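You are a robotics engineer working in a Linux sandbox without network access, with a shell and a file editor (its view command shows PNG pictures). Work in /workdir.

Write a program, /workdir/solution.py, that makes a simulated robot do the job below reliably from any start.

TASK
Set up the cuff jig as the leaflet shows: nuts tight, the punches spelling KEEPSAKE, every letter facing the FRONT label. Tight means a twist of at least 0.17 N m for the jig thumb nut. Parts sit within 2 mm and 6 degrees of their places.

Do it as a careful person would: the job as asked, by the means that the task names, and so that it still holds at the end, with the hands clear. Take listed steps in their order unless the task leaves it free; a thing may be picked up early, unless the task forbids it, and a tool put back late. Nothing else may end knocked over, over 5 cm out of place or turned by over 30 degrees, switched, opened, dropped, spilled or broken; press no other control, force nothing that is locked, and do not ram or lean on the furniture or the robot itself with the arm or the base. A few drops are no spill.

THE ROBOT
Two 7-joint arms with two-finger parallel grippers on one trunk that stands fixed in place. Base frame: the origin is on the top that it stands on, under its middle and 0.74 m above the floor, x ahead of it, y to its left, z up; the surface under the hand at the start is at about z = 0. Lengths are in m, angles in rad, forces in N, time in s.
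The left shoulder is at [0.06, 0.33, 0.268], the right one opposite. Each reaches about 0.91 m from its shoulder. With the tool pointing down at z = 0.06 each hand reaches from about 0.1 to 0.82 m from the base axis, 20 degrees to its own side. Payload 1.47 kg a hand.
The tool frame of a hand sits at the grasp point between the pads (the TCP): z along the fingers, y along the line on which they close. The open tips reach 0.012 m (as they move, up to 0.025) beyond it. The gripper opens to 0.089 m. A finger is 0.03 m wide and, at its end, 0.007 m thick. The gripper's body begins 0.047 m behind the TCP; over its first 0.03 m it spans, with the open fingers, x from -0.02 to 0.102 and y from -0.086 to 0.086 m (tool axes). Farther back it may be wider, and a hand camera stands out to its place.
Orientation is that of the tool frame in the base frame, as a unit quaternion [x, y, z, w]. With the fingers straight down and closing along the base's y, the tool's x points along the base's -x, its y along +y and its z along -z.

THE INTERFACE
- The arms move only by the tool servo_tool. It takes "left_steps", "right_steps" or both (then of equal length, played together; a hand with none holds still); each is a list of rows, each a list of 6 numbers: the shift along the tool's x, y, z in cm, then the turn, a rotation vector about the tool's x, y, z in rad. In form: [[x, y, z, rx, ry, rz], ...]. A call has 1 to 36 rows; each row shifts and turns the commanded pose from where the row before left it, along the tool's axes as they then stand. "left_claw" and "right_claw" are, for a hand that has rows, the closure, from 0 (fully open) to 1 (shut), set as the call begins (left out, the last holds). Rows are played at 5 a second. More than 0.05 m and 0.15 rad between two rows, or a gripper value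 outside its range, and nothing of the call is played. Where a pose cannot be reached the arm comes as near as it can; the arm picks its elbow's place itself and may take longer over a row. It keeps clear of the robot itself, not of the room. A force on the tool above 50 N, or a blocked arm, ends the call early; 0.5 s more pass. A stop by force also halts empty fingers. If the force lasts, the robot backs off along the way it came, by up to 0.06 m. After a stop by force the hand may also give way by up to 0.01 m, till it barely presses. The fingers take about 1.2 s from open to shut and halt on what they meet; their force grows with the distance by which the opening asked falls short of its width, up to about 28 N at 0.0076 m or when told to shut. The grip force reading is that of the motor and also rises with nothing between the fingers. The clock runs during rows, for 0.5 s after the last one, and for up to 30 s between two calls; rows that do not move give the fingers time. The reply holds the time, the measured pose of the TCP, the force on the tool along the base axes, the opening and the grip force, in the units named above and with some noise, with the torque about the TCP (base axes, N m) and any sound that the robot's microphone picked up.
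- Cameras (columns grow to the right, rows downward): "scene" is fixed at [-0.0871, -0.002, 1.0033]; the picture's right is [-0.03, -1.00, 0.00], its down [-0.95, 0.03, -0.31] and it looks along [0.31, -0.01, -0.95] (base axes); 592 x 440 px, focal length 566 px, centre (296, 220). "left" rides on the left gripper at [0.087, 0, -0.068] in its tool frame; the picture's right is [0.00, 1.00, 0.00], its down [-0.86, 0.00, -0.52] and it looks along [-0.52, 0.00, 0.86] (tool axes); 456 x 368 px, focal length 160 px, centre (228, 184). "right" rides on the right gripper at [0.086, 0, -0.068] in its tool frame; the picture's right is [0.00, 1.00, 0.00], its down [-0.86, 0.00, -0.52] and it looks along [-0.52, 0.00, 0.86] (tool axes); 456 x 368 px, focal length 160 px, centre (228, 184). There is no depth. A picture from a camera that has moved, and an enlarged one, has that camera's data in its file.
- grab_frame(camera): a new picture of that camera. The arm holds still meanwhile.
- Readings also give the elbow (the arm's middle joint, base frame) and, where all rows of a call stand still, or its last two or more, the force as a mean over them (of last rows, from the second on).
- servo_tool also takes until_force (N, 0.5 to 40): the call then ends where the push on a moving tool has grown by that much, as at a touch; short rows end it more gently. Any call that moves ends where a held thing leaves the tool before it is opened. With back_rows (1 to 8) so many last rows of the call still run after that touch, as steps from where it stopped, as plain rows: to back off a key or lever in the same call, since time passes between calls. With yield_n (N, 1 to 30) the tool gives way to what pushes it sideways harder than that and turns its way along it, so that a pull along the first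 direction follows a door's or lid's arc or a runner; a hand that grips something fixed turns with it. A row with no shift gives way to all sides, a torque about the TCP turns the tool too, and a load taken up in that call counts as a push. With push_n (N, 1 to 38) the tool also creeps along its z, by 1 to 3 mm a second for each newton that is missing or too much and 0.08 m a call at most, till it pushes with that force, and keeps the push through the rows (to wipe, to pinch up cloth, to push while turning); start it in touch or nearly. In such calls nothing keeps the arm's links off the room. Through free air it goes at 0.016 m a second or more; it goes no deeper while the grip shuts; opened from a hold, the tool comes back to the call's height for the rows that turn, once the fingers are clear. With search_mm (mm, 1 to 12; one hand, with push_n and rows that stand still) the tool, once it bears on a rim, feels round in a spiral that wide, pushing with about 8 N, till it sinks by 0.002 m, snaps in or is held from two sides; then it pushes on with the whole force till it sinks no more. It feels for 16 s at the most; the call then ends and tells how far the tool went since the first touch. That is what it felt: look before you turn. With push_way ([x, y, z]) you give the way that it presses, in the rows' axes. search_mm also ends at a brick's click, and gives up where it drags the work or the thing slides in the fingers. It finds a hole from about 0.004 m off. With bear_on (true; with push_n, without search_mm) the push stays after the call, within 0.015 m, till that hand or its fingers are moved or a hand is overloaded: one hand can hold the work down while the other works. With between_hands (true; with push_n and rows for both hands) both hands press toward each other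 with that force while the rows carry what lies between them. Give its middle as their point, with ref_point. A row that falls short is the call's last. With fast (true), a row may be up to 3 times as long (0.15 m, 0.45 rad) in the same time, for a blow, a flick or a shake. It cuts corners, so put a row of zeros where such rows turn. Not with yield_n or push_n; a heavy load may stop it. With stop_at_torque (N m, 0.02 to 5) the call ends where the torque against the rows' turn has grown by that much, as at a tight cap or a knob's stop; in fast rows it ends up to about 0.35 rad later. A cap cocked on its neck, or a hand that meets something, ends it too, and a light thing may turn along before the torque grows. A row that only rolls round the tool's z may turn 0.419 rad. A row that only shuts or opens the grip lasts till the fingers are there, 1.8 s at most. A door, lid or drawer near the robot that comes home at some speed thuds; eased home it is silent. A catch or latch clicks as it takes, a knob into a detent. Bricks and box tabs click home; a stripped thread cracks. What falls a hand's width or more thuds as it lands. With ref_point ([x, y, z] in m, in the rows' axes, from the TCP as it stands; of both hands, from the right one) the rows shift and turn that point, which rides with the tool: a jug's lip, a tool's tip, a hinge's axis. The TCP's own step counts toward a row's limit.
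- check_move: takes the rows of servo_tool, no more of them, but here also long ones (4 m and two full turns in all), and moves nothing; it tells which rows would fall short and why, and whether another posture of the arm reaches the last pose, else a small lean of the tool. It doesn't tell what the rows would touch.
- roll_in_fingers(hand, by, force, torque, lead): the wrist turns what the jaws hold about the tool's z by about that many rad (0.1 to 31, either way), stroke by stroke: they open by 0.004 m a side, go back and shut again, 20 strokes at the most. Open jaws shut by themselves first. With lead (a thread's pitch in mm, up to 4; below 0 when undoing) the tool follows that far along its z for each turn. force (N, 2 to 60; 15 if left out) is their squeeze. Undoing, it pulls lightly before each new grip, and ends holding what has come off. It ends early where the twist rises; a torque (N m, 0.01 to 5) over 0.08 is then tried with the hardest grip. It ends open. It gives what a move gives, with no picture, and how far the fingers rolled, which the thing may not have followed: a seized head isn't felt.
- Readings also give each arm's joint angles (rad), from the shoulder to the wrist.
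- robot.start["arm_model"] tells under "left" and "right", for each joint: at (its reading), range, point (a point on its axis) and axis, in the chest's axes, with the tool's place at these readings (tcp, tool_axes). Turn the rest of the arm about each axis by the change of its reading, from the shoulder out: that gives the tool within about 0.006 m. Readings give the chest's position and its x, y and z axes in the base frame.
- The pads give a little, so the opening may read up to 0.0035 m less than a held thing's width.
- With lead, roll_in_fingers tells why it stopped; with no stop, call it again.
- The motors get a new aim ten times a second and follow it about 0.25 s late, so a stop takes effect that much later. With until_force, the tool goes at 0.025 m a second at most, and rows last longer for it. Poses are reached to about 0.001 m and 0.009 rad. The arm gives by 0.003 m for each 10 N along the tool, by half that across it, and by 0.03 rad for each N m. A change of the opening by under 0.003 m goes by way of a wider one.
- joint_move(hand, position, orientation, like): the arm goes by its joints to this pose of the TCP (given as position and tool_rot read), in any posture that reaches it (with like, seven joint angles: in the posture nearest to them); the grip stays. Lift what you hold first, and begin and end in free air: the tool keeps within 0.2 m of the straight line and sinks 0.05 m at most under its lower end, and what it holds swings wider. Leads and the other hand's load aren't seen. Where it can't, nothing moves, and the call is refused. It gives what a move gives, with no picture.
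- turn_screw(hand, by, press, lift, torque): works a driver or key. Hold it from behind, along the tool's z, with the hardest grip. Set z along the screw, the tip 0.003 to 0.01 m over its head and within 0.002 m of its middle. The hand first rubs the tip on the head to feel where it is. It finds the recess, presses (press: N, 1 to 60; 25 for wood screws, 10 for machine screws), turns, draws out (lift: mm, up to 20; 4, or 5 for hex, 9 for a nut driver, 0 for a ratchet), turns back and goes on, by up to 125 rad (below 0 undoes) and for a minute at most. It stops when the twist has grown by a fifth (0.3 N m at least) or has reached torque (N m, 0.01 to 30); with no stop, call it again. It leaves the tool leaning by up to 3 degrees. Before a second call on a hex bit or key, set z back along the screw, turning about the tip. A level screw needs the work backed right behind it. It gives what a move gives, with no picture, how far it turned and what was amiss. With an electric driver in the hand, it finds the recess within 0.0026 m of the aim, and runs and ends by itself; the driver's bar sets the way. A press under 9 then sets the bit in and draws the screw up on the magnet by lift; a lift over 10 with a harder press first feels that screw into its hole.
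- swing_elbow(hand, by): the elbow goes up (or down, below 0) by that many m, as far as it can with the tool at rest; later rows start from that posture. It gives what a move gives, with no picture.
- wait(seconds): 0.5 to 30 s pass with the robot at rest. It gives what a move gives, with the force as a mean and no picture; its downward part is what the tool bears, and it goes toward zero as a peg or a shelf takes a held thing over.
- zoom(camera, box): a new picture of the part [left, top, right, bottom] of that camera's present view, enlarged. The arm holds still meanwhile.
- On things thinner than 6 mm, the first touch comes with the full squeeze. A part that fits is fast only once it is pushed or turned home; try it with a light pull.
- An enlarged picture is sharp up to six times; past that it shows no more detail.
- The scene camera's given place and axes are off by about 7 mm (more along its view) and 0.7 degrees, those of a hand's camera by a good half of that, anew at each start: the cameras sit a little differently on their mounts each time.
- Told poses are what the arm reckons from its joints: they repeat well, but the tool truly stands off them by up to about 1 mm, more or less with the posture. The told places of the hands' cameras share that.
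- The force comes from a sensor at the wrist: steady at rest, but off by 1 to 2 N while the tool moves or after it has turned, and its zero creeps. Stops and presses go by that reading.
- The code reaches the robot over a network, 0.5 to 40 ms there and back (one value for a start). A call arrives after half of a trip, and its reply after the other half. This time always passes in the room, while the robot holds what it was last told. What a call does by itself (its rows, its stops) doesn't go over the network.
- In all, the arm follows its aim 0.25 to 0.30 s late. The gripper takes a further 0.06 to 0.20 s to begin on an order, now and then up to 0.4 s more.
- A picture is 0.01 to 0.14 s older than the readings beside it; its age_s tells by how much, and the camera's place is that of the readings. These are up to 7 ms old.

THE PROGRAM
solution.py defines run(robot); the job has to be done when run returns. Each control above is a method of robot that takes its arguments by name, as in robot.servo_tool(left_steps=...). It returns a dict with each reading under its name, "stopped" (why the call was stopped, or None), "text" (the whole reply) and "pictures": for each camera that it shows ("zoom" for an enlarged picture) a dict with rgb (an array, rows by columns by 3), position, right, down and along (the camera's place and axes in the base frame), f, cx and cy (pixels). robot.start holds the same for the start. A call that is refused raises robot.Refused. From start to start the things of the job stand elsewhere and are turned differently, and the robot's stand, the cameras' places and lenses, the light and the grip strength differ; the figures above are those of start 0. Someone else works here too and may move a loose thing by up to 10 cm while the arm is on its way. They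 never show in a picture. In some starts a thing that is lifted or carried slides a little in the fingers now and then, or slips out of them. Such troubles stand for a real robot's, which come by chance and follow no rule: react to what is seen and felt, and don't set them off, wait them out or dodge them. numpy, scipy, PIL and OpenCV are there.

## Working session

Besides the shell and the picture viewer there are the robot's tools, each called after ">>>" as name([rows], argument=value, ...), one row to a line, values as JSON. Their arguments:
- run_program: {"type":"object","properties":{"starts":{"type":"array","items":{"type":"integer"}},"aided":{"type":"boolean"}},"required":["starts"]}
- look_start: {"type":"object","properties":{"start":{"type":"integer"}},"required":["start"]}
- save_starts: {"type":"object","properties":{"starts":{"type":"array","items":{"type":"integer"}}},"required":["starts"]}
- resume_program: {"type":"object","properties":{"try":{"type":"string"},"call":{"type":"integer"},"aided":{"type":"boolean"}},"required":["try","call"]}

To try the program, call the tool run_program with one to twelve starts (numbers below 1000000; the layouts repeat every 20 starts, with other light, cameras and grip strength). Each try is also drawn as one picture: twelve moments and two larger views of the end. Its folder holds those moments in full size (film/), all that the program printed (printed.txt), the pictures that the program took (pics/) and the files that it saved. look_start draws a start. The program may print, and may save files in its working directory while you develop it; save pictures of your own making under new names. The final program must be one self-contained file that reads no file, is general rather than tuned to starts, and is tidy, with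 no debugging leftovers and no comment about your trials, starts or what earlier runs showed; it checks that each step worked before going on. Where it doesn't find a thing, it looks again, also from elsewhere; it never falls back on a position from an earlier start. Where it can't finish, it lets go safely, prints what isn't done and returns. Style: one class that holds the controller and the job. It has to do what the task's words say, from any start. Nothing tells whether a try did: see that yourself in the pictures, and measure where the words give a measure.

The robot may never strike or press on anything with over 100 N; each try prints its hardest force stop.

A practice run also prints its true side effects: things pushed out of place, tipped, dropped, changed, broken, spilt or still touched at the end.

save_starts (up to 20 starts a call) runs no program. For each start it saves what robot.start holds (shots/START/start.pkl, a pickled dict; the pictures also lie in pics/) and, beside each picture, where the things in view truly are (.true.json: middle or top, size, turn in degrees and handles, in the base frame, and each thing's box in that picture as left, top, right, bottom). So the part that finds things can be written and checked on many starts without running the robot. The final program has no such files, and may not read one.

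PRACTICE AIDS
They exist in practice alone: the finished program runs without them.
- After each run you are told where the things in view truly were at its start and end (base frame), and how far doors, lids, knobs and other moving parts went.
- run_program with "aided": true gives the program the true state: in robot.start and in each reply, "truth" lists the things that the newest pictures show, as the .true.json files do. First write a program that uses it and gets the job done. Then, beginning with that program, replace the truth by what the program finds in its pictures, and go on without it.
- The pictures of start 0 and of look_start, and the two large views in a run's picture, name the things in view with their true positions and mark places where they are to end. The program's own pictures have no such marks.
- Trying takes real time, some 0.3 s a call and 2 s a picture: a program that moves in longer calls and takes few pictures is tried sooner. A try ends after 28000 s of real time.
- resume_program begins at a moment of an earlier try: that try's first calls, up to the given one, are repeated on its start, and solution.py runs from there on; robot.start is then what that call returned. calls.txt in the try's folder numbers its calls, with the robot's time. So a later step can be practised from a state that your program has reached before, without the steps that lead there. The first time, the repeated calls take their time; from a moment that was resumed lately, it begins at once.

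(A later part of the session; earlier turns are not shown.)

>>> resume_program(try="039_start110", call=166, aided=true)

```text
start 110: the program ran to its end; ended at 693 s after 121 calls; force stops 0; side effects: none; picture: runs/041_start110/film.png
truly, at the start (base frame, m): copper cuff blank middle [0.335, -0.12, 0.021], turned -90.0 degrees; blue guide bar middle [0.359, -0.37, 0.023], turned 79.0 degrees; cuff punch middle [0.26, 0.113, 0.047], turned -90.0 degrees; cuff punch middle [0.2, 0.147, 0.047], turned -90.0 degrees; cuff punch middle [0.26, 0.045, 0.047], turned -90.0 degrees; cuff punch middle [0.2, 0.079, 0.047], turned -90.0 degrees; cuff punch middle [0.26, 0.147, 0.047], turned -90.0 degrees; cuff punch middle [0.2, 0.113, 0.047], turned -90.0 degrees; cuff punch middle [0.2, 0.045, 0.047], turned -90.0 degrees; cuff punch middle [0.26, 0.079, 0.047], turned -90.0 degrees; jig thumb nut middle [0.235, -0.29, 0.015], turned -90.0 degrees; jig thumb nut middle [0.223, -0.368, 0.015], turned -51.0 degrees; cuff jig leaflet middle [0.548, -0.116, 0.133], turned -90.0 degrees; grey work board middle [0.275, -0.12, 0.015], turned -90.0 degrees; cuff jig middle [0.2, -0.12, 0.042], turned -90.0 degrees
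truly, at the end (base frame, m): copper cuff blank middle [0.2, -0.12, 0.036], turned 90.0 degrees; blue guide bar middle [0.2, -0.119, 0.052], turned 90.0 degrees; cuff punch middle [0.26, 0.113, 0.047], turned -90.0 degrees; cuff punch middle [0.2, 0.147, 0.047], turned -90.0 degrees; cuff punch middle [0.2, 0.079, 0.047], turned -90.0 degrees; cuff punch middle [0.26, 0.147, 0.047], turned -90.0 degrees; cuff punch middle [0.2, 0.113, 0.047], turned -90.0 degrees; cuff punch middle [0.2, 0.045, 0.047], turned -90.0 degrees; cuff punch middle [0.26, 0.079, 0.047], turned -90.0 degrees; jig thumb nut middle [0.238, 0.009, 0.015], turned -17.0 degrees; cuff jig middle [0.2, -0.12, 0.042], turned -90.0 degrees; grey work board middle [0.275, -0.12, 0.015], turned -90.0 degrees; cuff jig leaflet middle [0.548, -0.116, 0.133], turned -90.0 degrees
Traceback (most recent call last):
  File "solution.py", line 1770, in run
    try: scenario(job)
         ~~~~~~~~^^^^^
  File "solution.py", line 1791, in scenario
    if not nut.mounted: job.mount(nut)
                        ~~~~~~~~~^^^^^
  File "solution.py", line 1738, in g
    out = f(self, *a, **k)
  File "solution.py", line 1579, in mount
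    kept = self.fetch(part)
  File "solution.py", line 1567, in fetch
    raise RuntimeError(f"the {part.name} lies where the hands can't get at it")
RuntimeError: the left nut lies where the hands can't get at it
```

```bash
cd /workdir && cut -c1-200 src/s_res.py; cat lg.sh; cat sm.sh; ls runs | tail -5
```

```text
import base64
def P(*v): return frame(v[:3], v[3:])
def scenario(job):
    restore(job, pickle.loads(base64.b64decode(b'gASV7TsAAAAAAAB9lCiMBGhhbmSUjAVyaWdodJSMBm1vdW50c5R9lGgCjBZudW1weS5fY29yZS5tdWx0aWFycmF5lIwMX3JlY29uc3RydWN0lJOUjAVudW1weZSMB25kYXJyYXmUk5RLAIWUQwFilIe
    nut = job.nuts[0]
    plan = job.plan(nut, 4.5)
    job.pick(nut, plan)
    job.servo([raised(job.tool, 120)])
    job.travel(downward([207, 5, 150], -90))
    job.ease(downward([207, 5, 70], -90))
    job.settle(downward([207, 5, 62], -90))
    job.ease(downward([207, 5, 52], -90))
    job.grip(32)
    job.servo([raised(job.tool, 100)])
    job.grip(89)
    nut.pose = frame([200, -28, 28])
    job.locate(nut)
    for _ in range(7):
        if not nut.mounted: job.mount(nut)
#!/bin/sh
# lg.sh run from-pattern [to-pattern] : condensed log
sed -n "/$2/,/${3:-^END}/p" /workdir/runs/$1/log.txt | grep -v -E "zoom$" | sed -E 's/ cpu [0-9.]+//; s/ +/ /g; s/array//g; s/\{.head pan, tilt.: \[[^]]*\]//; s/ T \[[^]]*\] q \[[^]]*\]//; s/stopped in row ([0-9]+) \(([a-z]+) hand\): the force on the tool changed.*/TOUCH \1/'
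#!/bin/sh
# sm.sh run... : one-line summary of steps and anomalies
for r in "$@"; do echo "== $r: $(grep -E '^>> (mount|tighten)' /workdir/runs/$r/log.txt | sed -E 's/>> mount //; s/>> tighten /T-/; s/ call /@/; s/punch /p/; s/ \(.\)//; s/ nut//; s/guide //' | tr '\n' ' ') $(grep '^END' /workdir/runs/$r/log.txt | cut -c1-60)"
grep -n -E '(pick|glimpsed|screw|seated) .*-> False|(put|recognise|track|plan|sight) .*-> None|drag|lay_down|REFUSED|Error' /workdir/runs/$r/log.txt | sed -E 's/ cpu [0-9.]+//; s/ +/ /g' | cut -c1-${W:-130} | head -${N:-12}; done
039_start119
039_start122
039_start123
040_start110
041_start110
```

```bash
cd /workdir && ./lg.sh 041_start110 'locate left' | cut -c1-190 | head -120
```

```text
>> locate left nut call 18
 . 19 joint r t 357.3 [220.3 -38.1 162.6 121.4 0.1 -0.2] w 88.8 F [0.8, -0.1, -0.3] 
 . 21 joint r t 360.4 [ 220.1 -37.6 162.8 -118.7 0. -0.3] w 88.8 F [0.8, -0.2, -0.3] 
 . 23 joint r t 363.5 [220.1 -37.8 162.6 1.1 0.2 0. ] w 88.8 F [-2.9, 1.6, -0.2] 
 recognise left nut -> [206.8 8.7 14.3 0. -0. 101.3] [0.97, 0.79, 0.5] ERR [ 0.8 -0.3 -0.7] tilt 0/0.0
>> mount left nut call 24
 plan left nut -> None 
 plan left nut -> None 
 plan_drag left nut -> [2] 
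 . 25 joint r t 396.2 [178.7 3.4 123.4 -90.2 -0.2 0. ] w 88.8 F [0.2, 0.3, -0.2] 
 . 26 servo r t 398.1 [178.7 3.4 123.3 -90.2 -0.1 -0.1] w 0.0 F [0.1, 0.1, 0.0] 
 . 27 servo r t 400.9 [178.8 3.6 70.8 -90.2 -0.1 -0.1] w 0.0 F [-0.4, -0.2, -0.2] 
 . 28 servo r t 401.8 [179. 3.9 62.6 -90.2 -0.1 -0.1] w 0.0 F [-0.1, 0.0, -0.1] 
 settle -> None [-0. 0.1 0.1 -0.1 0.1 -0.1]
 . 29 servo r t 403.9 [179.1 4.3 34. -90.2 0. 0.3] w 0.0 F [0.0, 0.0, -0.2] 
 . 30 servo r t 405.1 [179.4 3.5 69.3 -90.2 0.2 0.5] w 0.0 F [0.2, -0.3, -0.3] 
 drag [179. 3.8 38.5 127.4 127.2 -0. ] -> None 
 . 31 servo r t 407.0 [179.6 3.7 68.8 -89.9 0.1 0.4] w 88.8 F [0.1, 0.0, -0.2] 
>> locate jig call 31
 . 32 servo r t 408.0 [179.7 3.9 123.5 -89.9 0.2 0.5] w 88.8 F [-0.1, -0.1, -0.2] 
 . 33 joint r t 411.4 [ 200.1 -120.5 142.3 116. -0.2 -0. ] w 88.8 F [0.8, -0.3, -0.1] 
 . 35 joint r t 414.6 [ 200.1 -120.5 142.7 -123.9 -0. -0.2] w 88.8 F [0.3, -0.4, 0.0] 
 . 37 joint r t 417.7 [ 199.8 -120.8 142.3 -3.6 0.3 0.1] w 88.8 F [-3.0, 1.5, 0.1] 
 recognise jig -> [ 200.1 -120.6 7.6 -0. -0. -90.1] [0.66, 0.66] ERR [ 0.1 -0.6 -0.9] tilt 0/0.0
>> locate left nut call 38
 . 39 joint r t 425.8 [226.8 8.2 149.4 123.9 0.1 -0.1] w 88.8 F [1.1, -0.5, -0.4] 
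 . 41 joint r t 428.9 [ 227. 8.4 149.3 -116.1 -0. -0.2] w 88.8 F [1.0, -0.1, -0.1] 
 . 43 joint r t 432.0 [226.9 8.4 149.1 3.7 0.1 -0.1] w 88.8 F [-3.0, 1.7, 0.1] 
 recognise left nut -> [207. 8.2 14.5 0. -0. 54.7] [0.97, 0.97, 0.97, 0.96, 0.5] ERR [ 1. -0.8 -0.5] tilt 0/0.0
 seated left nut -> False [-36.8 6.8 -60.1 0. 0. 144.8]
>> mount left nut call 44
 plan left nut -> None 
 plan left nut -> None 
 plan_drag left nut -> [2] 
 . 45 joint r t 468.1 [234.5 4.4 123.1 90. 0. 0. ] w 88.8 F [0.0, 0.3, 0.0] 
 . 46 servo r t 470.0 [234.6 4.4 123.1 90. 0. 0. ] w 0.0 F [0.0, 0.1, -0.1] 
 . 47 servo r t 472.8 [234.6 4.2 71.1 90. 0.2 0. ] w 0.0 F [0.2, 0.3, 0.2] 
 . 48 servo r t 473.7 [235.4 4.6 62.6 90. 0.2 0. ] w 0.0 F [0.3, 0.2, -0.1] 
 . 49 servo r t 474.4 [234.4 3.9 62.6 89.5 -0.3 0.2] w 0.0 F [-0.3, -0.2, -0.2] 
 . 50 servo r t 475.2 [234.5 4.3 62.9 90. 0.2 0. ] w 0.0 F [0.3, 0.1, 0.0] 
 settle -> None [-0.3 0.1 0.1 -0.2 0. 0.1]
 . 51 servo r t 477.3 [234.7 4.2 33.7 90. 0.2 0. ] w 0.0 F [0.2, 0.3, 0.2] 
 . 52 servo r t 478.4 [234.3 3.7 69.3 90. -0. -0.2] w 0.0 F [-0.2, 0.1, 0.3] 
 drag [ 234.8 4.2 38.8 -127.2 127.4 0. ] -> None 
 . 53 servo r t 480.4 [234.2 3.6 69.3 90. -0. -0.2] w 88.8 F [-0.4, 0.5, 0.1] 
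>> locate jig call 53
 . 54 servo r t 481.4 [234.5 3.7 123.8 90. -0.1 -0.2] w 88.8 F [-0.1, 0.5, 0.2] 
 . 55 joint r t 482.7 [ 199.6 -120.8 142.6 116.2 -0.2 -0. ] w 88.8 F [0.3, -0.2, 0.2] 
 . 57 joint r t 485.8 [ 199.8 -120.7 142.2 -123.5 -0.1 -0.1] w 88.8 F [0.6, -0.7, 0.1] 
 . 59 joint r t 488.9 [ 199.6 -120.6 142.1 -3.9 0.1 0.1] w 88.8 F [-2.7, 1.5, 0.1] 
 recognise jig -> [ 200.1 -120.5 7.6 -0. -0. -90.1] [0.67, 0.67] ERR [ 0.1 -0.5 -0.9] tilt 0/0.0
>> locate left nut call 60
 . 61 joint r t 497.8 [227.1 8.4 149.7 123.8 -0.1 -0.1] w 88.8 F [0.3, -0.8, 0.7] 
 . 63 joint r t 500.9 [ 227. 8.2 149.3 -116.2 0.1 -0.1] w 88.8 F [0.5, -0.3, -0.3] 
 . 65 joint r t 504.0 [227.2 8.2 149. 3.9 0.1 0. ] w 88.8 F [-3.3, 1.2, 0.5] 
 recognise left nut -> [206.7 8.5 14.7 0. -0. 125.4] [0.99, 0.98, 0.97, 0.96, 0.51] ERR [ 0.7 -0.5 -0.3] tilt 0/0.0
 seated left nut -> False [ -37. 6.2 -59.8 -0. 0. -144.4]
>> mount left nut call 66
 plan left nut -> None 
 plan left nut -> None 
 plan_drag left nut -> None 
 . 67 servo r t 535.2 [226.3 7.9 250.7 3.9 0.1 0.1] w 88.8 F [-3.1, 1.3, 0.1] 
 . 68 joint r t 538.0 [ 363.5 -183.4 813.7 -44. -23.3 46.9] w 88.8 F [-1.1, 0.8, -0.1] 
 . 69 servo l t 538.8 [363.5 183.5 813.5 4.4 -47.1 -22.9] w 88.8 F [1.5, 0.4, -0.6] 
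 . 70 joint l t 541.4 [ 199.8 -120.8 167.1 -0.1 -0.1 0.1] w 88.8 F [0.0, -0.4, 0.4] 
 . 72 joint l t 544.7 [ 200.4 -119.9 167.4 90.1 -0.2 0.1] w 88.8 F [-0.9, 1.7, 1.6] 
 . 74 joint l t 547.8 [ 200.1 -120. 167.2 179.9 -0.2 0. ] w 88.8 F [-1.4, 2.3, 2.3] 
 . 76 joint l t 553.8 [ 200.2 -120.4 167.8 -45. -0.1 -0.1] w 88.8 F [0.4, -1.5, -0.5] 
 calibrate -> None [0.74, 0.24, 0.55, 0.74, 0.74, 0.53, 0.74, 0.28, 0.25, 0.74, 0.46, 0.54, 0.68, 0.21] [-2.9 -0.5 6.5] ERR [-0.5 -0.2 -0.5] tilt 0/0.0
 plan left nut -> None 
 plan left nut -> None 
 plan_drag left nut -> [2] 
 . 78 joint l t 587.1 [178.6 4.2 123. 90. 0.2 0.1] w 88.8 F [-1.2, 1.3, 1.7] 
 . 79 servo l t 589.1 [178.8 4.3 123.9 90. 0.2 0.1] w 0.0 F [-1.0, 1.4, 1.4] 
 . 80 servo l t 592.1 [178.5 4.7 63.5 90. -0.1 -0.4] w 0.0 F [-0.3, -0.2, 0.0] 
 . 81 servo l t 593.0 [179. 4.6 55.8 90. 0.1 0.1] w 0.0 F [0.1, 0.3, 0.0] 
 . 82 servo l t 593.8 [178.9 4.8 57.1 90. 0.1 0.1] w 0.0 F [0.1, -0.2, 0.0] 
 . 83 servo l t 594.5 [179.3 3.6 56. 90. 0.1 0.1] w 0.0 F [-0.2, 0.1, -0.1] 
 . 84 servo l t 595.3 [178.9 5.1 56. 90. -0.5 0.3] w 0.0 F [0.1, 0.1, 0.2] 
 settle -> None [-0. 0.6 -0.2 0.5 0.3 -0.1]
 . 85 servo l t 597.6 [179.2 4.6 32.3 90.5 -0.1 0.1] w 0.0 F [0.0, 0.3, 1.2] TOUCH 8
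 . 86 servo l t 600.5 [213.1 4.4 32.3 90.2 0. -0.2] w 0.0 F [-5.0, 0.0, 6.2] 
 . 87 servo l t 601.6 [213.1 4.9 66. 90.2 0. -0.2] w 0.0 F [0.0, 0.0, -0.2] 
 drag [ 178.9 4.5 32.2 -127.3 127.2 0. ] -> None 
 . 88 servo l t 603.6 [213.2 4.7 65.9 90.2 0. -0.2] w 88.8 F [0.2, -0.4, -0.1] 
>> locate jig call 88
 . 89 servo l t 604.5 [213. 4.5 124.2 90.2 0.1 -0.2] w 88.8 F [0.3, -0.3, 0.1] 
 . 90 joint l t 607.1 [ 200. -120. 143.2 -12.7 -0.2 -0.1] w 88.8 F [1.2, -2.3, -1.5] 
 . 92 joint l t 610.2 [ 199.9 -120.1 142.7 107.2 0.1 -0.1] w 88.8 F [-0.2, 0.2, 0.1] 
 . 94 joint l t 613.4 [ 199.9 -119.8 142.2 -132.6 0. -0.1] w 88.8 F [-0.5, 0.6, 0.3] 
 recognise jig -> [ 200.1 -120.3 7.6 -0. -0. -90. ] [0.69, 0.69] ERR [ 0.1 -0.3 -0.9] tilt 0/0.0
>> locate left nut call 95
 . 96 joint l t 622.1 [227. 8.2 149.8 -2.5 -0. -0.1] w 88.8 F [0.9, -2.2, -1.6] 
 . 98 joint l t 625.3 [226.7 8.4 149.3 117.5 0. 0. ] w 88.8 F [-0.2, 0.2, 0.5] 
 . 100 joint l t 628.4 [ 226.5 8.5 150. -122.6 0. 0. ] w 88.8 F [-0.5, 0.5, 0.3] 
 recognise left nut -> [237.9 8.5 14.7 -0. -0. -55.7] [0.96, 0.96, 0.47] ERR [-0.1 -0.5 -0.3] tilt 0/0.0
 seated left nut -> False [-36.7 37.8 -59.9 0. 0. 34.3]
>> mount left nut call 101
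 . 102 servo l t 630.9 [ 226.3 8.5 249.6 -122.8 -0.1 0.1] w 88.8 F [-0.1, 0.5, 0.1] 
 . 103 joint l t 633.8 [363.1 182.9 813.5 -96.1 -22.6 47.2] w 88.8 F [-0.8, -1.2, 1.0] 
 . 104 servo r t 634.5 [ 363.4 -183.3 813.5 -44. -23.4 46.8] w 88.8 F [-0.9, 1.0, 0.1] 
>> locate jig call 104
 . 105 joint r t 640.0 [ 199.5 -119.7 142.3 116.3 0. -0.2] w 88.8 F [1.0, -0.4, 0.1] 
 . 107 joint r t 643.2 [ 199.6 -119.9 142.7 -123.5 -0.1 -0.1] w 88.8 F [1.2, -0.1, 0.1] 
 . 109 joint r t 646.2 [ 200. -119.9 142.3 -3.9 0.1 0.1] w 88.8 F [-2.5, 1.6, 0.6] 
 recognise jig -> [ 200.1 -120.3 7.6 -0. -0. -90.1] [0.66, 0.66] ERR [ 0.1 -0.3 -0.9] tilt 0/0.0
 plan left nut -> None 
 plan left nut -> None 
 plan_drag left nut -> None 
 . 111 servo r t 677.6 [ 199.4 -119.7 250.3 -4. 0. 0.2] w 88.8 F [-2.7, 1.5, 0.7] 
 . 112 joint r t 680.9 [ 363.7 -184.1 813.7 -45.3 -22.1 47.4] w 88.8 F [-1.3, 0.9, -0.3] 
 . 113 servo l t 681.6 [363.9 183.4 813.4 -96. -22.7 47.1] w 88.8 F [-0.7, -0.8, 0.9] 
>> locate jig call 113
 . 114 joint l t 687.0 [ 199.8 -120.4 159.7 -12.9 -0.1 -0.1] w 88.8 F [1.2, -2.6, -1.4] 
 . 116 joint l t 690.1 [ 199.9 -120.2 142.5 107.2 -0.2 -0. ] w 88.8 F [-0.1, 0.1, 0.3] 
 . 118 joint l t 693.2 [ 200.3 -120. 142.4 -132.6 -0.2 0.1] w 88.8 F [-0.4, 0.4, 0.5] 
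 recognise jig -> [ 200. -120. 7.6 0. 0. -89.9] [0.64] ERR [ 0. 0. -0.9] tilt 0/0.0
 plan left nut -> None 
 plan left nut -> None 
 plan_drag left nut -> None 
```

```bash
cd /workdir && sed -n 1,460p src/d_job.py
```

```text
class CuffJigJob:
    """The controller and the job.  One arm works at a time while the other is raised out of the way."""

    def __init__(self, robot):
        self.robot, self.state, self.hand = robot, robot.start, None
        self.arms = robot.start["arm_model"]
        self.chest = frame(1000 * np.array(self.state["chest position"]))
        self.chest[:3, :3] = np.transpose(self.state["chest axes"])
        self.shoulders = {hand: placed(self.chest, 1000 * np.array(arm["point"]))[0] for hand, arm in self.arms.items()}
        self.columns = np.array([self.chest[:3, 3], *self.shoulders.values()])
        self.mounts, self.grey, self.floor, self.wall = {}, 1.0, 5.0, np.inf
        self.ground, self.room = np.zeros(MAP_SIZE, np.float32), np.zeros(MAP_SIZE, np.float32)
        self.blocked_poses, self.load = [], np.zeros((0, 3))
        self.jig, self.rack = make_thing("jig", JIG), make_thing("rack", RACK)
        self.blank = make_thing("blank", BLANK, self.jig, (0, 0, 28))
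        self.bar = make_thing("guide bar", BAR, self.jig, (0, 0, 44))
        self.nuts = [make_thing(side + " nut", NUT, self.jig, (x, 0, 67)) for side, x in zip(("left", "right"), STUDS)]
        self.punches = [make_thing(f"punch {i + 1} ({letter})", PUNCH, self.bar, (x, 0, 20), letter)
                        for i, (letter, x) in enumerate(zip(WORD, SLOTS))]
        self.parts = [self.blank, self.bar, *self.nuts, *self.punches]

    # ------------------------------------------------------------ arm

    @property
    def tool(self):
        turn = Rotation.from_quat(self.state[self.hand + "_tool_rot"]).as_rotvec(degrees=True)
        return frame(1000 * np.array(self.state[self.hand + "_position"]), turn)

    @property
    def opening(self):
        return 1000 * self.state[self.hand + "_gripper_width"]

    @property
    def joints(self):
        return np.array(self.state[self.hand + "_joint angles"])

    def bearing(self, point):
        x, y = point[:2] - self.shoulders[self.hand][:2]
        return np.degrees(np.arctan2(y, x))

    def forward(self, joints):
        """The tool's pose at these joint angles, and the joints' axes and points."""
        arm = self.arms[self.hand]
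        axes, points = np.array(arm["axis"]), 1000 * np.array(arm["point"])
        links = [self.chest]
        for link in frame(points, np.degrees(axes * (joints - arm["at"])[:, None])) @ frame(-points):
            links.append(links[-1] @ link)
        end = frame(1000 * np.array(arm["tcp"]))
        end[:3, :3] = np.transpose(arm["tool_axes"])
        links = np.array(links[1:])
        return links[-1] @ end, np.einsum("ijk,ik->ij", links[:, :3, :3], axes), placed(links, points[:, None])[:, 0]

    def posture(self, pose):
        """Joint angles with an upright elbow for a tool pose, and how far they stay from trouble (rad)."""
        arm = self.arms[self.hand]
        joints = np.array([arm["axis"][0][2] * np.radians(self.bearing(pose[:3, 3])), 0, 0, 2, 0, 1.14, 0])
        now, axes, _ = self.forward(joints)
        twist = inv(now) @ pose
        joints[6] = np.arctan2(twist[1, 0] - twist[0, 1], twist[0, 0] + twist[1, 1]) * (axes[6] @ now[:3, 2])
        for _ in range(25):
            now, axes, points = self.forward(joints)
            miss = np.r_[pose[:3, 3] - now[:3, 3], 200 * np.radians(turn_of(pose @ inv(now)))]
            if norm(miss) < 0.5:
                joints[6] = (joints[6] + np.pi) % (2 * np.pi) - np.pi
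                low, high = np.transpose(arm["range"])
                spare = np.minimum(joints - low, high - joints) - [0, 0, 0, 0, 0.2, 0.1, 0.2]
                return joints, min(spare.min(), joints[3] - 0.5, joints[5] - 0.1)
            slopes = np.c_[np.cross(axes, now[:3, 3] - points), 200 * axes].T * [1, 1, 0, 1, 1, 1, 1]
            step = slopes.T @ np.linalg.solve(slopes @ slopes.T + 50 * np.eye(6), miss)
            joints = joints + step / max(1, 2 * abs(step).max())
        return joints, -1.0

    def servo(self, path, opening=None, pace=35.0, **guards):
        """Take the tool through the poses at pace mm a row; True if nothing stopped it."""
        rows, at = [], self.tool
        for goal in path:
            distance, angle = apart(at, goal)
            count = int(max(distance / pace, angle / 7)) + 1
            shift, turn = (goal[:3, 3] - at[:3, 3]) / count, turn_of(inv(at) @ goal) / count
            for _ in range(count):
                rows.append(np.r_[shift @ at[:3, :3] / 10, np.radians(turn)].tolist())
                at = frame(shift) @ at @ frame(turn=turn)
        rows = rows or [[0.0] * 6]
        if opening is not None:
            guards[self.hand + "_claw"] = float(np.clip(1 - opening / 89, 0, 1))
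        for first in range(0, len(rows), 36):
            self.state = self.robot.servo_tool(**{self.hand + "_steps": rows[first:first + 36]}, **guards)
            if self.state["stopped"]:
                return False
        return True

    def grip(self, opening):
        self.servo([], opening)

    def ease(self, goal):
        """Go to a pose among things; at a touch back off a little and return False."""
        arrived = self.servo([goal], pace=5, until_force=6)
        if not arrived:
            self.servo([raised(self.tool, 3)])
        return arrived

    def settle(self, goal, within=0.4):
        """Go to a nearby pose and take out what the joints' friction leaves."""
        for _ in range(4):
            if max(apart(self.tool, goal)) < within or not self.ease(goal):
                break

    def swing(self, pose, joints):
        try:
            self.state = self.robot.joint_move(
                hand=self.hand, position=(pose[:3, 3] / 1000).tolist(), like=joints.tolist(),
                orientation=Rotation.from_matrix(pose[:3, :3]).as_quat().tolist())
        except self.robot.Refused:
            return False
        return not self.state["stopped"]

    def route(self, goal, margin):
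        """Poses on the joints' way to above a goal that keep the hand and its load off the things and the wall."""
        points = np.vstack([*hand_skin(round(self.opening), 3), self.load])
        path = np.array([self.forward(joints)[0] for joints in np.linspace(self.joints, self.posture(goal)[0], 25)])
        path[0], path[-1] = self.tool, goal
        path[:, 0, 3] -= (placed(path, points)[..., 0].max(1) + margin - self.wall).clip(0)
        own = np.linspace(path[0, 2, 3], path[-1, 2, 3], len(path))
        path[:, 2, 3] = 0
        path[:, 2, 3] = own.clip(margin - headroom(self.relief(margin), path, points))
        return path

    def travel(self, goal):
        """Bring the hand to a pose, or as low over it as is safe; False if the arm can't."""
        path = self.route(goal, 30)
        joints, spare = self.posture(path[-1])
        if spare < 0.03:
            return False
        if apart(self.tool, path[0])[0] > 3:
            self.servo(path[:1])
        return self.swing(path[-1], joints)

    def use(self, hand):
        """Raise the other arm out of the way and go on with this one."""
        if hand == self.hand:
            return
        self.hand = "left" if hand == "right" else "right"
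        self.withdraw()
        twist = self.joints[2]
        joints = np.array([0.45 - twist, 0, twist, 0.35, 0, 1.9, self.joints[6]])
        if not self.swing(self.forward(joints)[0], joints):
            raise RuntimeError(f"the {self.hand} arm can't be raised out of the way")
        self.hand = hand
        self.grip(89)
        if hand in self.mounts:
            self.locate(self.jig)
        else:
            self.calibrate()

    def withdraw(self):
        if self.tool[2, 3] < 230:
            self.servo([raised(self.tool, 250 - self.tool[2, 3])])

    # ------------------------------------------------------------ what is known of the table

    def scene(self, *without):
        """(shape, pose) of the things whose places are known."""
        return [(thing.shape, thing.pose) for thing in [self.jig, self.rack, *self.parts]
                if thing.pose is not None and thing not in without]

    def relief(self, margin, without=None, column_radius=47):
        """Height map of the table, the robot's columns and the known things, widened by a margin."""
        heights = self.ground.copy()
        columns = [top + circle(0, column_radius, 0)[:, :3] for top in self.columns]
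        points = np.vstack(columns + [placed(pose, shape.points) for shape, pose in self.scene(without)])
        np.maximum.at(heights, map_cell(points), points[:, 2])
        heights = cv2.morphologyEx(heights, cv2.MORPH_CLOSE, np.ones((5, 5)))
        return cv2.dilate(heights, np.ones((2 * margin + 1,) * 2))

    def racked(self, part):
        return part.pose is not None and apart(part.pose, self.rack.pose @ RACK_STANDS)[0].min() < 6

    def assembly(self, thing):
        """A thing and the parts that it carries."""
        return [thing] + [part for part in self.parts
                          if thing is self.jig and part.mounted or thing is self.rack and self.racked(part)]

    def members(self, thing):
        """(shape, pose in the thing's frame) of its assembly."""
        parts = self.assembly(thing)[1:]
        return [(thing.shape, np.eye(4))] + [(part.shape, inv(thing.pose) @ part.pose) for part in parts]

    def standing(self, pose):
        return raised(levelled(pose, (0, 1), 30), self.floor - pose[2, 3])

    def shift(self, thing, pose):
        for part in self.assembly(thing)[1:]:
            part.pose = pose @ inv(thing.pose) @ part.pose
        thing.pose = pose

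    # ------------------------------------------------------------ looking

    def photograph(self, points, margin=12):
        """An enlarged picture, from where the hand is, of the points and a margin round them."""
        mount, full = self.mounts.get(self.hand, MOUNT), self.robot.start["pictures"][self.hand]
        size = np.array(full["rgb"].shape[1::-1])
        view = Record(camera=self.tool @ mount, f=full["f"], centre=size / 2)
        pixels = project(view, points[:, None] + margin * square(0, 1, 1, 0)).reshape(-1, 2).clip(0, size)
        half = size / 2 * np.clip((np.ptp(pixels, axis=0) / size).max(), 1 / 6, 1)
        middle = ((pixels.min(0) + pixels.max(0)) / 2).clip(half, size - half)
        box = np.rint(np.r_[middle - half, middle + half]).astype(int).tolist()
        picture = self.robot.zoom(camera=self.hand, box=box)["pictures"]["zoom"]
        # The picture's axes tell the tool's turn more finely than the arm's reading does.
        axes = np.c_[picture["right"], picture["down"], picture["along"]] @ MOUNT[:3, :3].T
        tool = frame(self.tool[:3, 3], Rotation.from_matrix(axes).as_rotvec(degrees=True))
        return make_shot(picture, tool, mount, self.opening, self.grey)

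    def close_ups(self, shape, poses):
        """Pictures that show a shape at all of the poses: one for each half if it is long."""
        corners = corners_of(shape.bounds)
        halves = [corners.clip([0, -99, -99]), corners.clip(None, [0, 99, 99])] if corners.max() > 50 else [corners]
        return [self.photograph(placed(np.array(poses), half).reshape(-1, 3)) for half in halves]

    def views(self, centre, yaws=None, height=135, pitch=0):
        """Turn the camera round a point, or the nearest one with room for that; yields at each view."""
        spots = centre + UP * height + np.mgrid[-300:301:10, -300:301:10, :1].reshape(3, -1).T
        reach = norm((spots - self.shoulders[self.hand])[:, :2], axis=1)
        room = norm((spots[:, None] - self.columns)[..., :2], axis=2).min(1)
        cramped = (room < 222) | (reach > 680) | (spots[:, 0] > self.wall - 150)
        position = spots[np.argmin(norm((spots - centre)[:, :2], axis=1) + 999 * cramped)]
        for yaw in self.bearing(position) - np.array([300, 180, 60]) if yaws is None else yaws:
            if self.travel(downward(position, yaw, pitch)):
                yield

    def orbit(self, centre, radius):
        ring = np.vstack([centre + circle(0, radius, 0)[:, :3], centre + UP * 40, centre - UP * 40])
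        return [mask(self.photograph(ring, 0), self.load) for _ in self.views(centre)]

    def overviews(self):
        """Pairs of wide pictures of the table, from one place after another."""
        for x, y in ((340, -110), (360, -300), (360, 120)):
            centre = np.array([x, y, self.floor])
            yaws = self.bearing(centre) - np.array([40, 220])
            shots = [self.photograph(centre + square(0, 230, 420, 0)) for _ in self.views(centre, yaws, 335, 20)]
            if shots:
                yield shots

    def sightings(self, members, pose):
        """Pictures of the open fingers and the jig near a pose, each with the pose at which it seems to be."""
        shifts = frame(4 * np.vstack([np.zeros(3), np.eye(3), -np.eye(3)]))
        for _ in self.views(pose[:3, 3] + UP * 25, turn_of(pose)[2] + np.array([0, 90, 180, 270, 45, 225])):
            fingers = placed(self.tool, finger_shape(self.opening).points)
            shot = self.photograph(np.vstack([placed(pose, corners_of(JIG.bounds)), fingers]), 4)
            found, scores = climb(JIG, np.array([pose] * 16), [shot], np.array([6, 6, 5, 0, 0, 1.5]), tries=60)
            guesses = [*shifts @ pose, *found[distinct(found, scores, 5, 3, 2)]]
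            seen, quality = max((fit(members, guess, [shot], (9, 9, 9, 0.7, 0.7, 3)) for guess in guesses), key=second)
            if quality > 0.47:
                yield shot, seen

    def calibrate(self):
        """Find the jig, and measure on it how the camera sits on the hand."""
        known = [self.jig.pose] * (self.jig.pose is not None)
        spotted = (pose for shots in self.overviews() for pose in detect(JIG, shots[:1], self.floor, count=2)[0])
        members = self.members(self.jig)
        for pose in chain(known, spotted):
            pose = self.standing(pose) @ yawed(180 * any(pose[:3, 0] @ before[:3, 0] < 0 for before in known))
            seen = list(islice(self.sightings(members, pose), 4))
            if len(seen) >= 3:
                self.mounts[self.hand], pose = fit_mount(*zip(*seen), members)
                return self.shift(self.jig, levelled(pose, (0, 1)))
        raise RuntimeError("the jig was not found")

    def print_strength(self, yaw, height):
        """How much lettering shows on a long side of the jig; an undecided value if it can't be seen."""
        face = self.jig.pose @ yawed(yaw) @ frame([0, -30, 9], [90, 0, 0])
        facing = np.degrees(np.arctan2(face[1, 2], face[0, 2]))
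        for _ in self.views(self.jig.pose[:3, 3], facing + np.array([180, 155, 205]), height):
            shade = np.log(patch(self.photograph(placed(face, square(0, 20, 5, 0))), face, 18, 3).mean(0) + 12)
            return (shade - cv2.GaussianBlur(shade[None], (0, 0), 10)[0]).std()
        return 0.045

    def find_front(self):
        """Turn the jig's frame so that the lettered label is on its -y side."""
        for height in (135, 110, 160):
            front, back = (self.print_strength(yaw, height) for yaw in (0, 180))
            if max(front, back) > 1.5 * min(front, back):
                self.jig.pose = self.jig.pose @ yawed(180 * (back > front))
                return
            self.locate(self.jig)
        raise RuntimeError("the FRONT label was not found")

    def map_leaflet(self, shot, paper):
        """Note the leaflet, which leans from a straight foot behind the jig towards the wall, and that wall."""
        for ends in on_level(shot, segments(shot, "wood"), 0):
            run = ends[1] - ends[0]
            away = unit(np.cross(UP, run))
            behind = away @ (ends[0] - self.jig.pose[:3, 3])
            away = away * np.sign(behind)
            beyond = cell(shot, project(shot, np.linspace(*ends) + 8 * away))
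            if norm(run) > 100 and abs(behind) > 150 and away[0] > 0.7 and paper[beyond].mean() > 0.6:
                foot, rise = ends.mean(0) + np.outer(np.arange(-400, 400), unit(run)), away + 2 * UP
                shown = np.convolve(paper[cell(shot, project(shot, foot + 12 * rise))], np.ones(41), "same") > 5
                slope = (foot[shown] + np.multiply.outer(np.arange(190), rise)[:, None]).reshape(-1, 3)
                np.maximum.at(self.ground, map_cell(slope), slope[:, 2].clip(max=275))
                self.wall = min(self.wall, ends[:, 0].mean() + 170)

    def map_table(self, shots):
        """Note the board, the bare parts of its mat, and the leaflet."""
        x, y = np.indices(MAP_SIZE // 2) * 2 + MAP_CORNER[:, None, None]
        grid, ring = np.dstack([x, y, 0 * x + self.floor]), placed(self.jig.pose, loop(square(0, 125, 50, 0))[:, :3])
        votes = np.zeros(x.shape)
        for shot in shots:
            tone = shot.log - np.median(shot.log[cell(shot, project(shot, ring))], 0)
            plain = np.ptp(tone, axis=2) < 0.2
            where = cell(shot, project(shot, grid))
            votes += np.where(plain & (abs(tone[..., 1]) < 0.45), 1, -1.5)[where] * shot.clear[where]
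            self.map_leaflet(shot, (np.ptp(tone, axis=2) < 0.25) & (tone[..., 1] > 0.1))
        bare = cv2.morphologyEx(np.uint8(votes > 0), cv2.MORPH_OPEN, np.ones((5, 5))).repeat(2, 0).repeat(2, 1)
        labels = cv2.connectedComponents(bare)[1]
        mat = np.uint8(labels == 1 + np.bincount(labels[map_cell(ring)], minlength=2)[1:].argmax())
        if mat.any():
            self.room = cv2.distanceTransform(mat, cv2.DIST_L2, 3)
            board = cv2.fillConvexPoly(0 * mat, cv2.convexHull(cv2.findNonZero(mat)), 1)
            self.ground = np.maximum(self.ground, np.float32(self.floor) * cv2.dilate(board, np.ones((11, 11))))

    def vacant(self, thing):
        """A test of poses for a thing: its core is not in the table or another thing, in the air or on the leaflet."""
        size = np.ptp(thing.shape.bounds, axis=1)
        spine = np.eye(3)[size.argmax()] * (size.max() - size[1])
        core = np.outer(np.linspace(-0.4, 0.4, 7), spine) + thing.shape.bounds.mean(1)
        margin = min(size.min() / 2 - 2.5, 4.5)

        def test(poses):
            points = placed(poses, core)
            height, ground = points[..., 2], self.ground[map_cell(points)]
            free = (height > (ground - 40).clip(-3)).all(1)
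            free &= (height.min(1) < self.floor + 90) & (ground.min(1) < self.floor + 25)
            for shape, pose in self.scene(thing) if thing.base else self.scene(thing, *self.parts):
                in_hole = (thing.shape is PUNCH and (shape is RACK or shape is BAR)) & (abs(poses[:, 2, 2]) > UPRIGHT)
                solid = shape.boxes if len(shape.boxes) else [shape.bounds]
                free &= in_hole | ((distance_to(solid, placed(inv(pose), points)) < margin).sum(1) < 2)
            return free
        return test

    def candidates(self, thing, guesses, shots):
        """The poses near rough guesses at which a thing's edges are met, best first."""
        shape, members, others = thing.shape, self.members(thing), self.scene(*self.assembly(thing))
        if thing.base:
            fits = [fit(members, guess, shots, scene=others) for guess in guesses]
            fits += [fit(members, pose @ mistake, shots, scene=others) for mistake in shape.mistakes
                     for pose, _ in sorted(fits, key=second)[-3 if shape is PUNCH else -1:]]
        else:
            leeway = (9, 9, 0.05, 0.02, 0.02, 9)
            fits = [fit(members, self.standing(guess), shots, leeway, scene=others) for guess in guesses]
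        enough = 0.58 if shape is BLANK or shape is NUT else 0.45
        fits = [(pose, quality) for pose, quality in fits if quality > enough and self.vacant(thing)(pose[None])[0]]
        if thing.letter:
            fits = [(pose, quality + 0.3 * max(lettering(turned, shots, others)[thing.letter][0]
                                               for turned in pose @ QUARTER_TURNS)) for pose, quality in fits]
        return [pose for pose, _ in sorted(fits, key=second, reverse=True)]

    def recognise(self, thing, guesses, shots):
        """The pose of a thing, from rough guesses and pictures from several sides, or None."""
        shape, before = thing.shape, self.jig.pose if thing.pose is None else thing.pose
        for pose in self.candidates(thing, guesses, shots):
            if shape is PUNCH:
                letter, pose = read_punch(pose, shots, self.scene(thing))
                if letter != thing.letter:
                    continue
                return pose
            if shape is NUT:
                return levelled(pose @ yawed(np.degrees(np.arctan2(pose[2, 1], pose[2, 0]))), (0, 2))
            if shape is BAR:
                evidence = chamfer_evidence(pose, shots) + 5 * pose[:3, 2] @ before[:3, 2]
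                pose = levelled(pose @ frame(turn=[180 * (evidence < 0), 0, 0]), (1, 2), 2)
            if shape is BLANK:
                if max(coppery(pose, shot) for shot in shots) < 0.3:
                    continue
                pose = levelled(pose @ frame(turn=[180 * (pose[2, 2] < 0), 0, 0]), (1,))
            return pose @ yawed(180 * (pose[:3, 0] @ self.jig.pose[:3, 0] < 0))
        return None

    def details(self, shape, pose):
        """Close pictures of what tells one side of a part from the other: a bar's slots, a punch's ends."""
        if shape is BAR:
            return [self.photograph(placed(pose, square(0, 18, 5, 0))) for _ in self.views(pose[:3, 3], None, 70, 15)]
        shots = []
        for end in placed(pose, np.outer(SIDES, UP * 35)):
            x, y, _ = pose[:3, 3] - end
            shots += [self.photograph(end[None], 20) for _ in self.views(end, [np.degrees(np.arctan2(y, x))], 60)]
        return shots

    def inspect(self, thing, centre):
        """Look for a thing round a point, from several sides; returns its pose or None."""
        shape = thing.shape
        shots = self.orbit(centre, np.ptp(shape.bounds) / 2 + (40 if shape is PUNCH or shape is NUT else 20))
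        if len(shots) < 2:
            return None
        guesses = list(detect(shape, shots, self.floor, self.vacant(thing), 5)[0])
        if thing.pose is not None:
            nearby, scores = climb(shape, np.array([thing.pose] * 12), shots, np.array([6, 6, 0.5, 0, 0, 3]))
            guesses += [thing.pose, nearby[scores.argmax()]]
        guesses = self.candidates(thing, guesses, shots)
        pose = self.recognise(thing, guesses, shots)
        if guesses and (shape is BAR and not thing.mounted or shape is PUNCH and pose is None):
            shots += self.details(shape, guesses[0])
            pose = self.recognise(thing, guesses, shots)
        thing.unread = shape is PUNCH and pose is None
        return self.illegible(thing, guesses, shots) if thing.unread else pose

    def illegible(self, punch, poses, shots):
        """Of these poses, one at which a punch plainly lies but shows no letter, or None."""
        others = self.scene(punch)
        for pose, quality in (fit(self.members(punch), pose, shots, scene=others) for pose in poses):
            plain = quality > 0.62 and pose[2, 2] < UPRIGHT and bright_tip(pose[None], shots)[0] > 0.25
            if plain and read_punch(pose, shots, others)[0] is None:
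                return pose
        return None

    def places_to_look(self, thing, shots):
        """Where a thing was last known, what ever wider pictures suggest, and then the table bit by bit."""
        last = (self.jig if thing.pose is None else thing).pose[:3, 3]
        if thing.pose is not None:
            yield last
            shots = self.orbit(last, 100 + np.ptp(thing.shape.bounds) / 2)
        for wide in chain([shots], self.overviews()):
            poses, scores = detect(thing.shape, wide, self.floor, self.vacant(thing), 40) if wide else ([], [])
            if len(poses):
                yield from poses[distinct(poses, scores, 3, 50, 360), :3, 3]
        grid = np.array(list(product(range(130, 600, 100), range(-540, 400, 100), [self.floor + 15])))
        yield from grid[np.argsort(norm(grid - last, axis=1))[:24]]

    def locate(self, thing, shots=()):
        """Find a thing wherever it is now."""
        for centre in self.places_to_look(thing, shots):
            pose = self.inspect(thing, centre)
            if pose is not None and norm((pose[:3, 3] - centre)[:2]) > 40:
                self.shift(thing, pose)
                pose = self.inspect(thing, pose[:3, 3])
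            if pose is not None:
                return self.shift(thing, pose)
        raise RuntimeError(f"the {thing.name} was not found")

    def track(self, thing, shots, load=()):
        """A thing's pose in pictures from one place, or None if it is not where it was."""
        lean, scene = 2 if thing.shape is PUNCH else 0.05, [*self.scene(*self.assembly(thing)), *load]
        pose, quality = fit(self.members(thing), thing.pose, shots, (1, 1, 0.2, lean, lean, 2), scene=scene)
        return pose if quality > 0.38 and apart(pose, thing.pose)[0] < 4 else None

    def read_rack(self):
        """Find the punches that stand in the rack and share them out by their letters."""
        stands = sorted(self.rack.pose @ RACK_STANDS, key=lambda stand: apart(stand, self.jig.pose)[0])
        for turn in (0, 40, -40):
            ends, unread = placed(np.array(stands), np.outer(SIDES, UP * 35)).reshape(-1, 3), []
            yaws = self.bearing(ends.mean(0)) + turn - np.array([300, 180, 60])
            shots = [self.photograph(ends) for _ in self.views(ends.mean(0), yaws)]
            for stand in stands if shots else []:
                poses, scores = climb(PUNCH, np.array([stand] * 8), shots, np.array([2, 2, 0.3, 4, 4, 3]))
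                pose, quality = fit([(PUNCH, np.eye(4))], poses[scores.argmax()], shots, scene=self.scene(), reach=1)
                letter, pose = read_punch(pose, shots, self.scene())
                takers = [punch for punch in self.punches if punch.letter == letter and punch.pose is None]
                if quality > 0.45 and takers:
                    takers[0].pose = pose
                else:
                    unread.append(stand)
```

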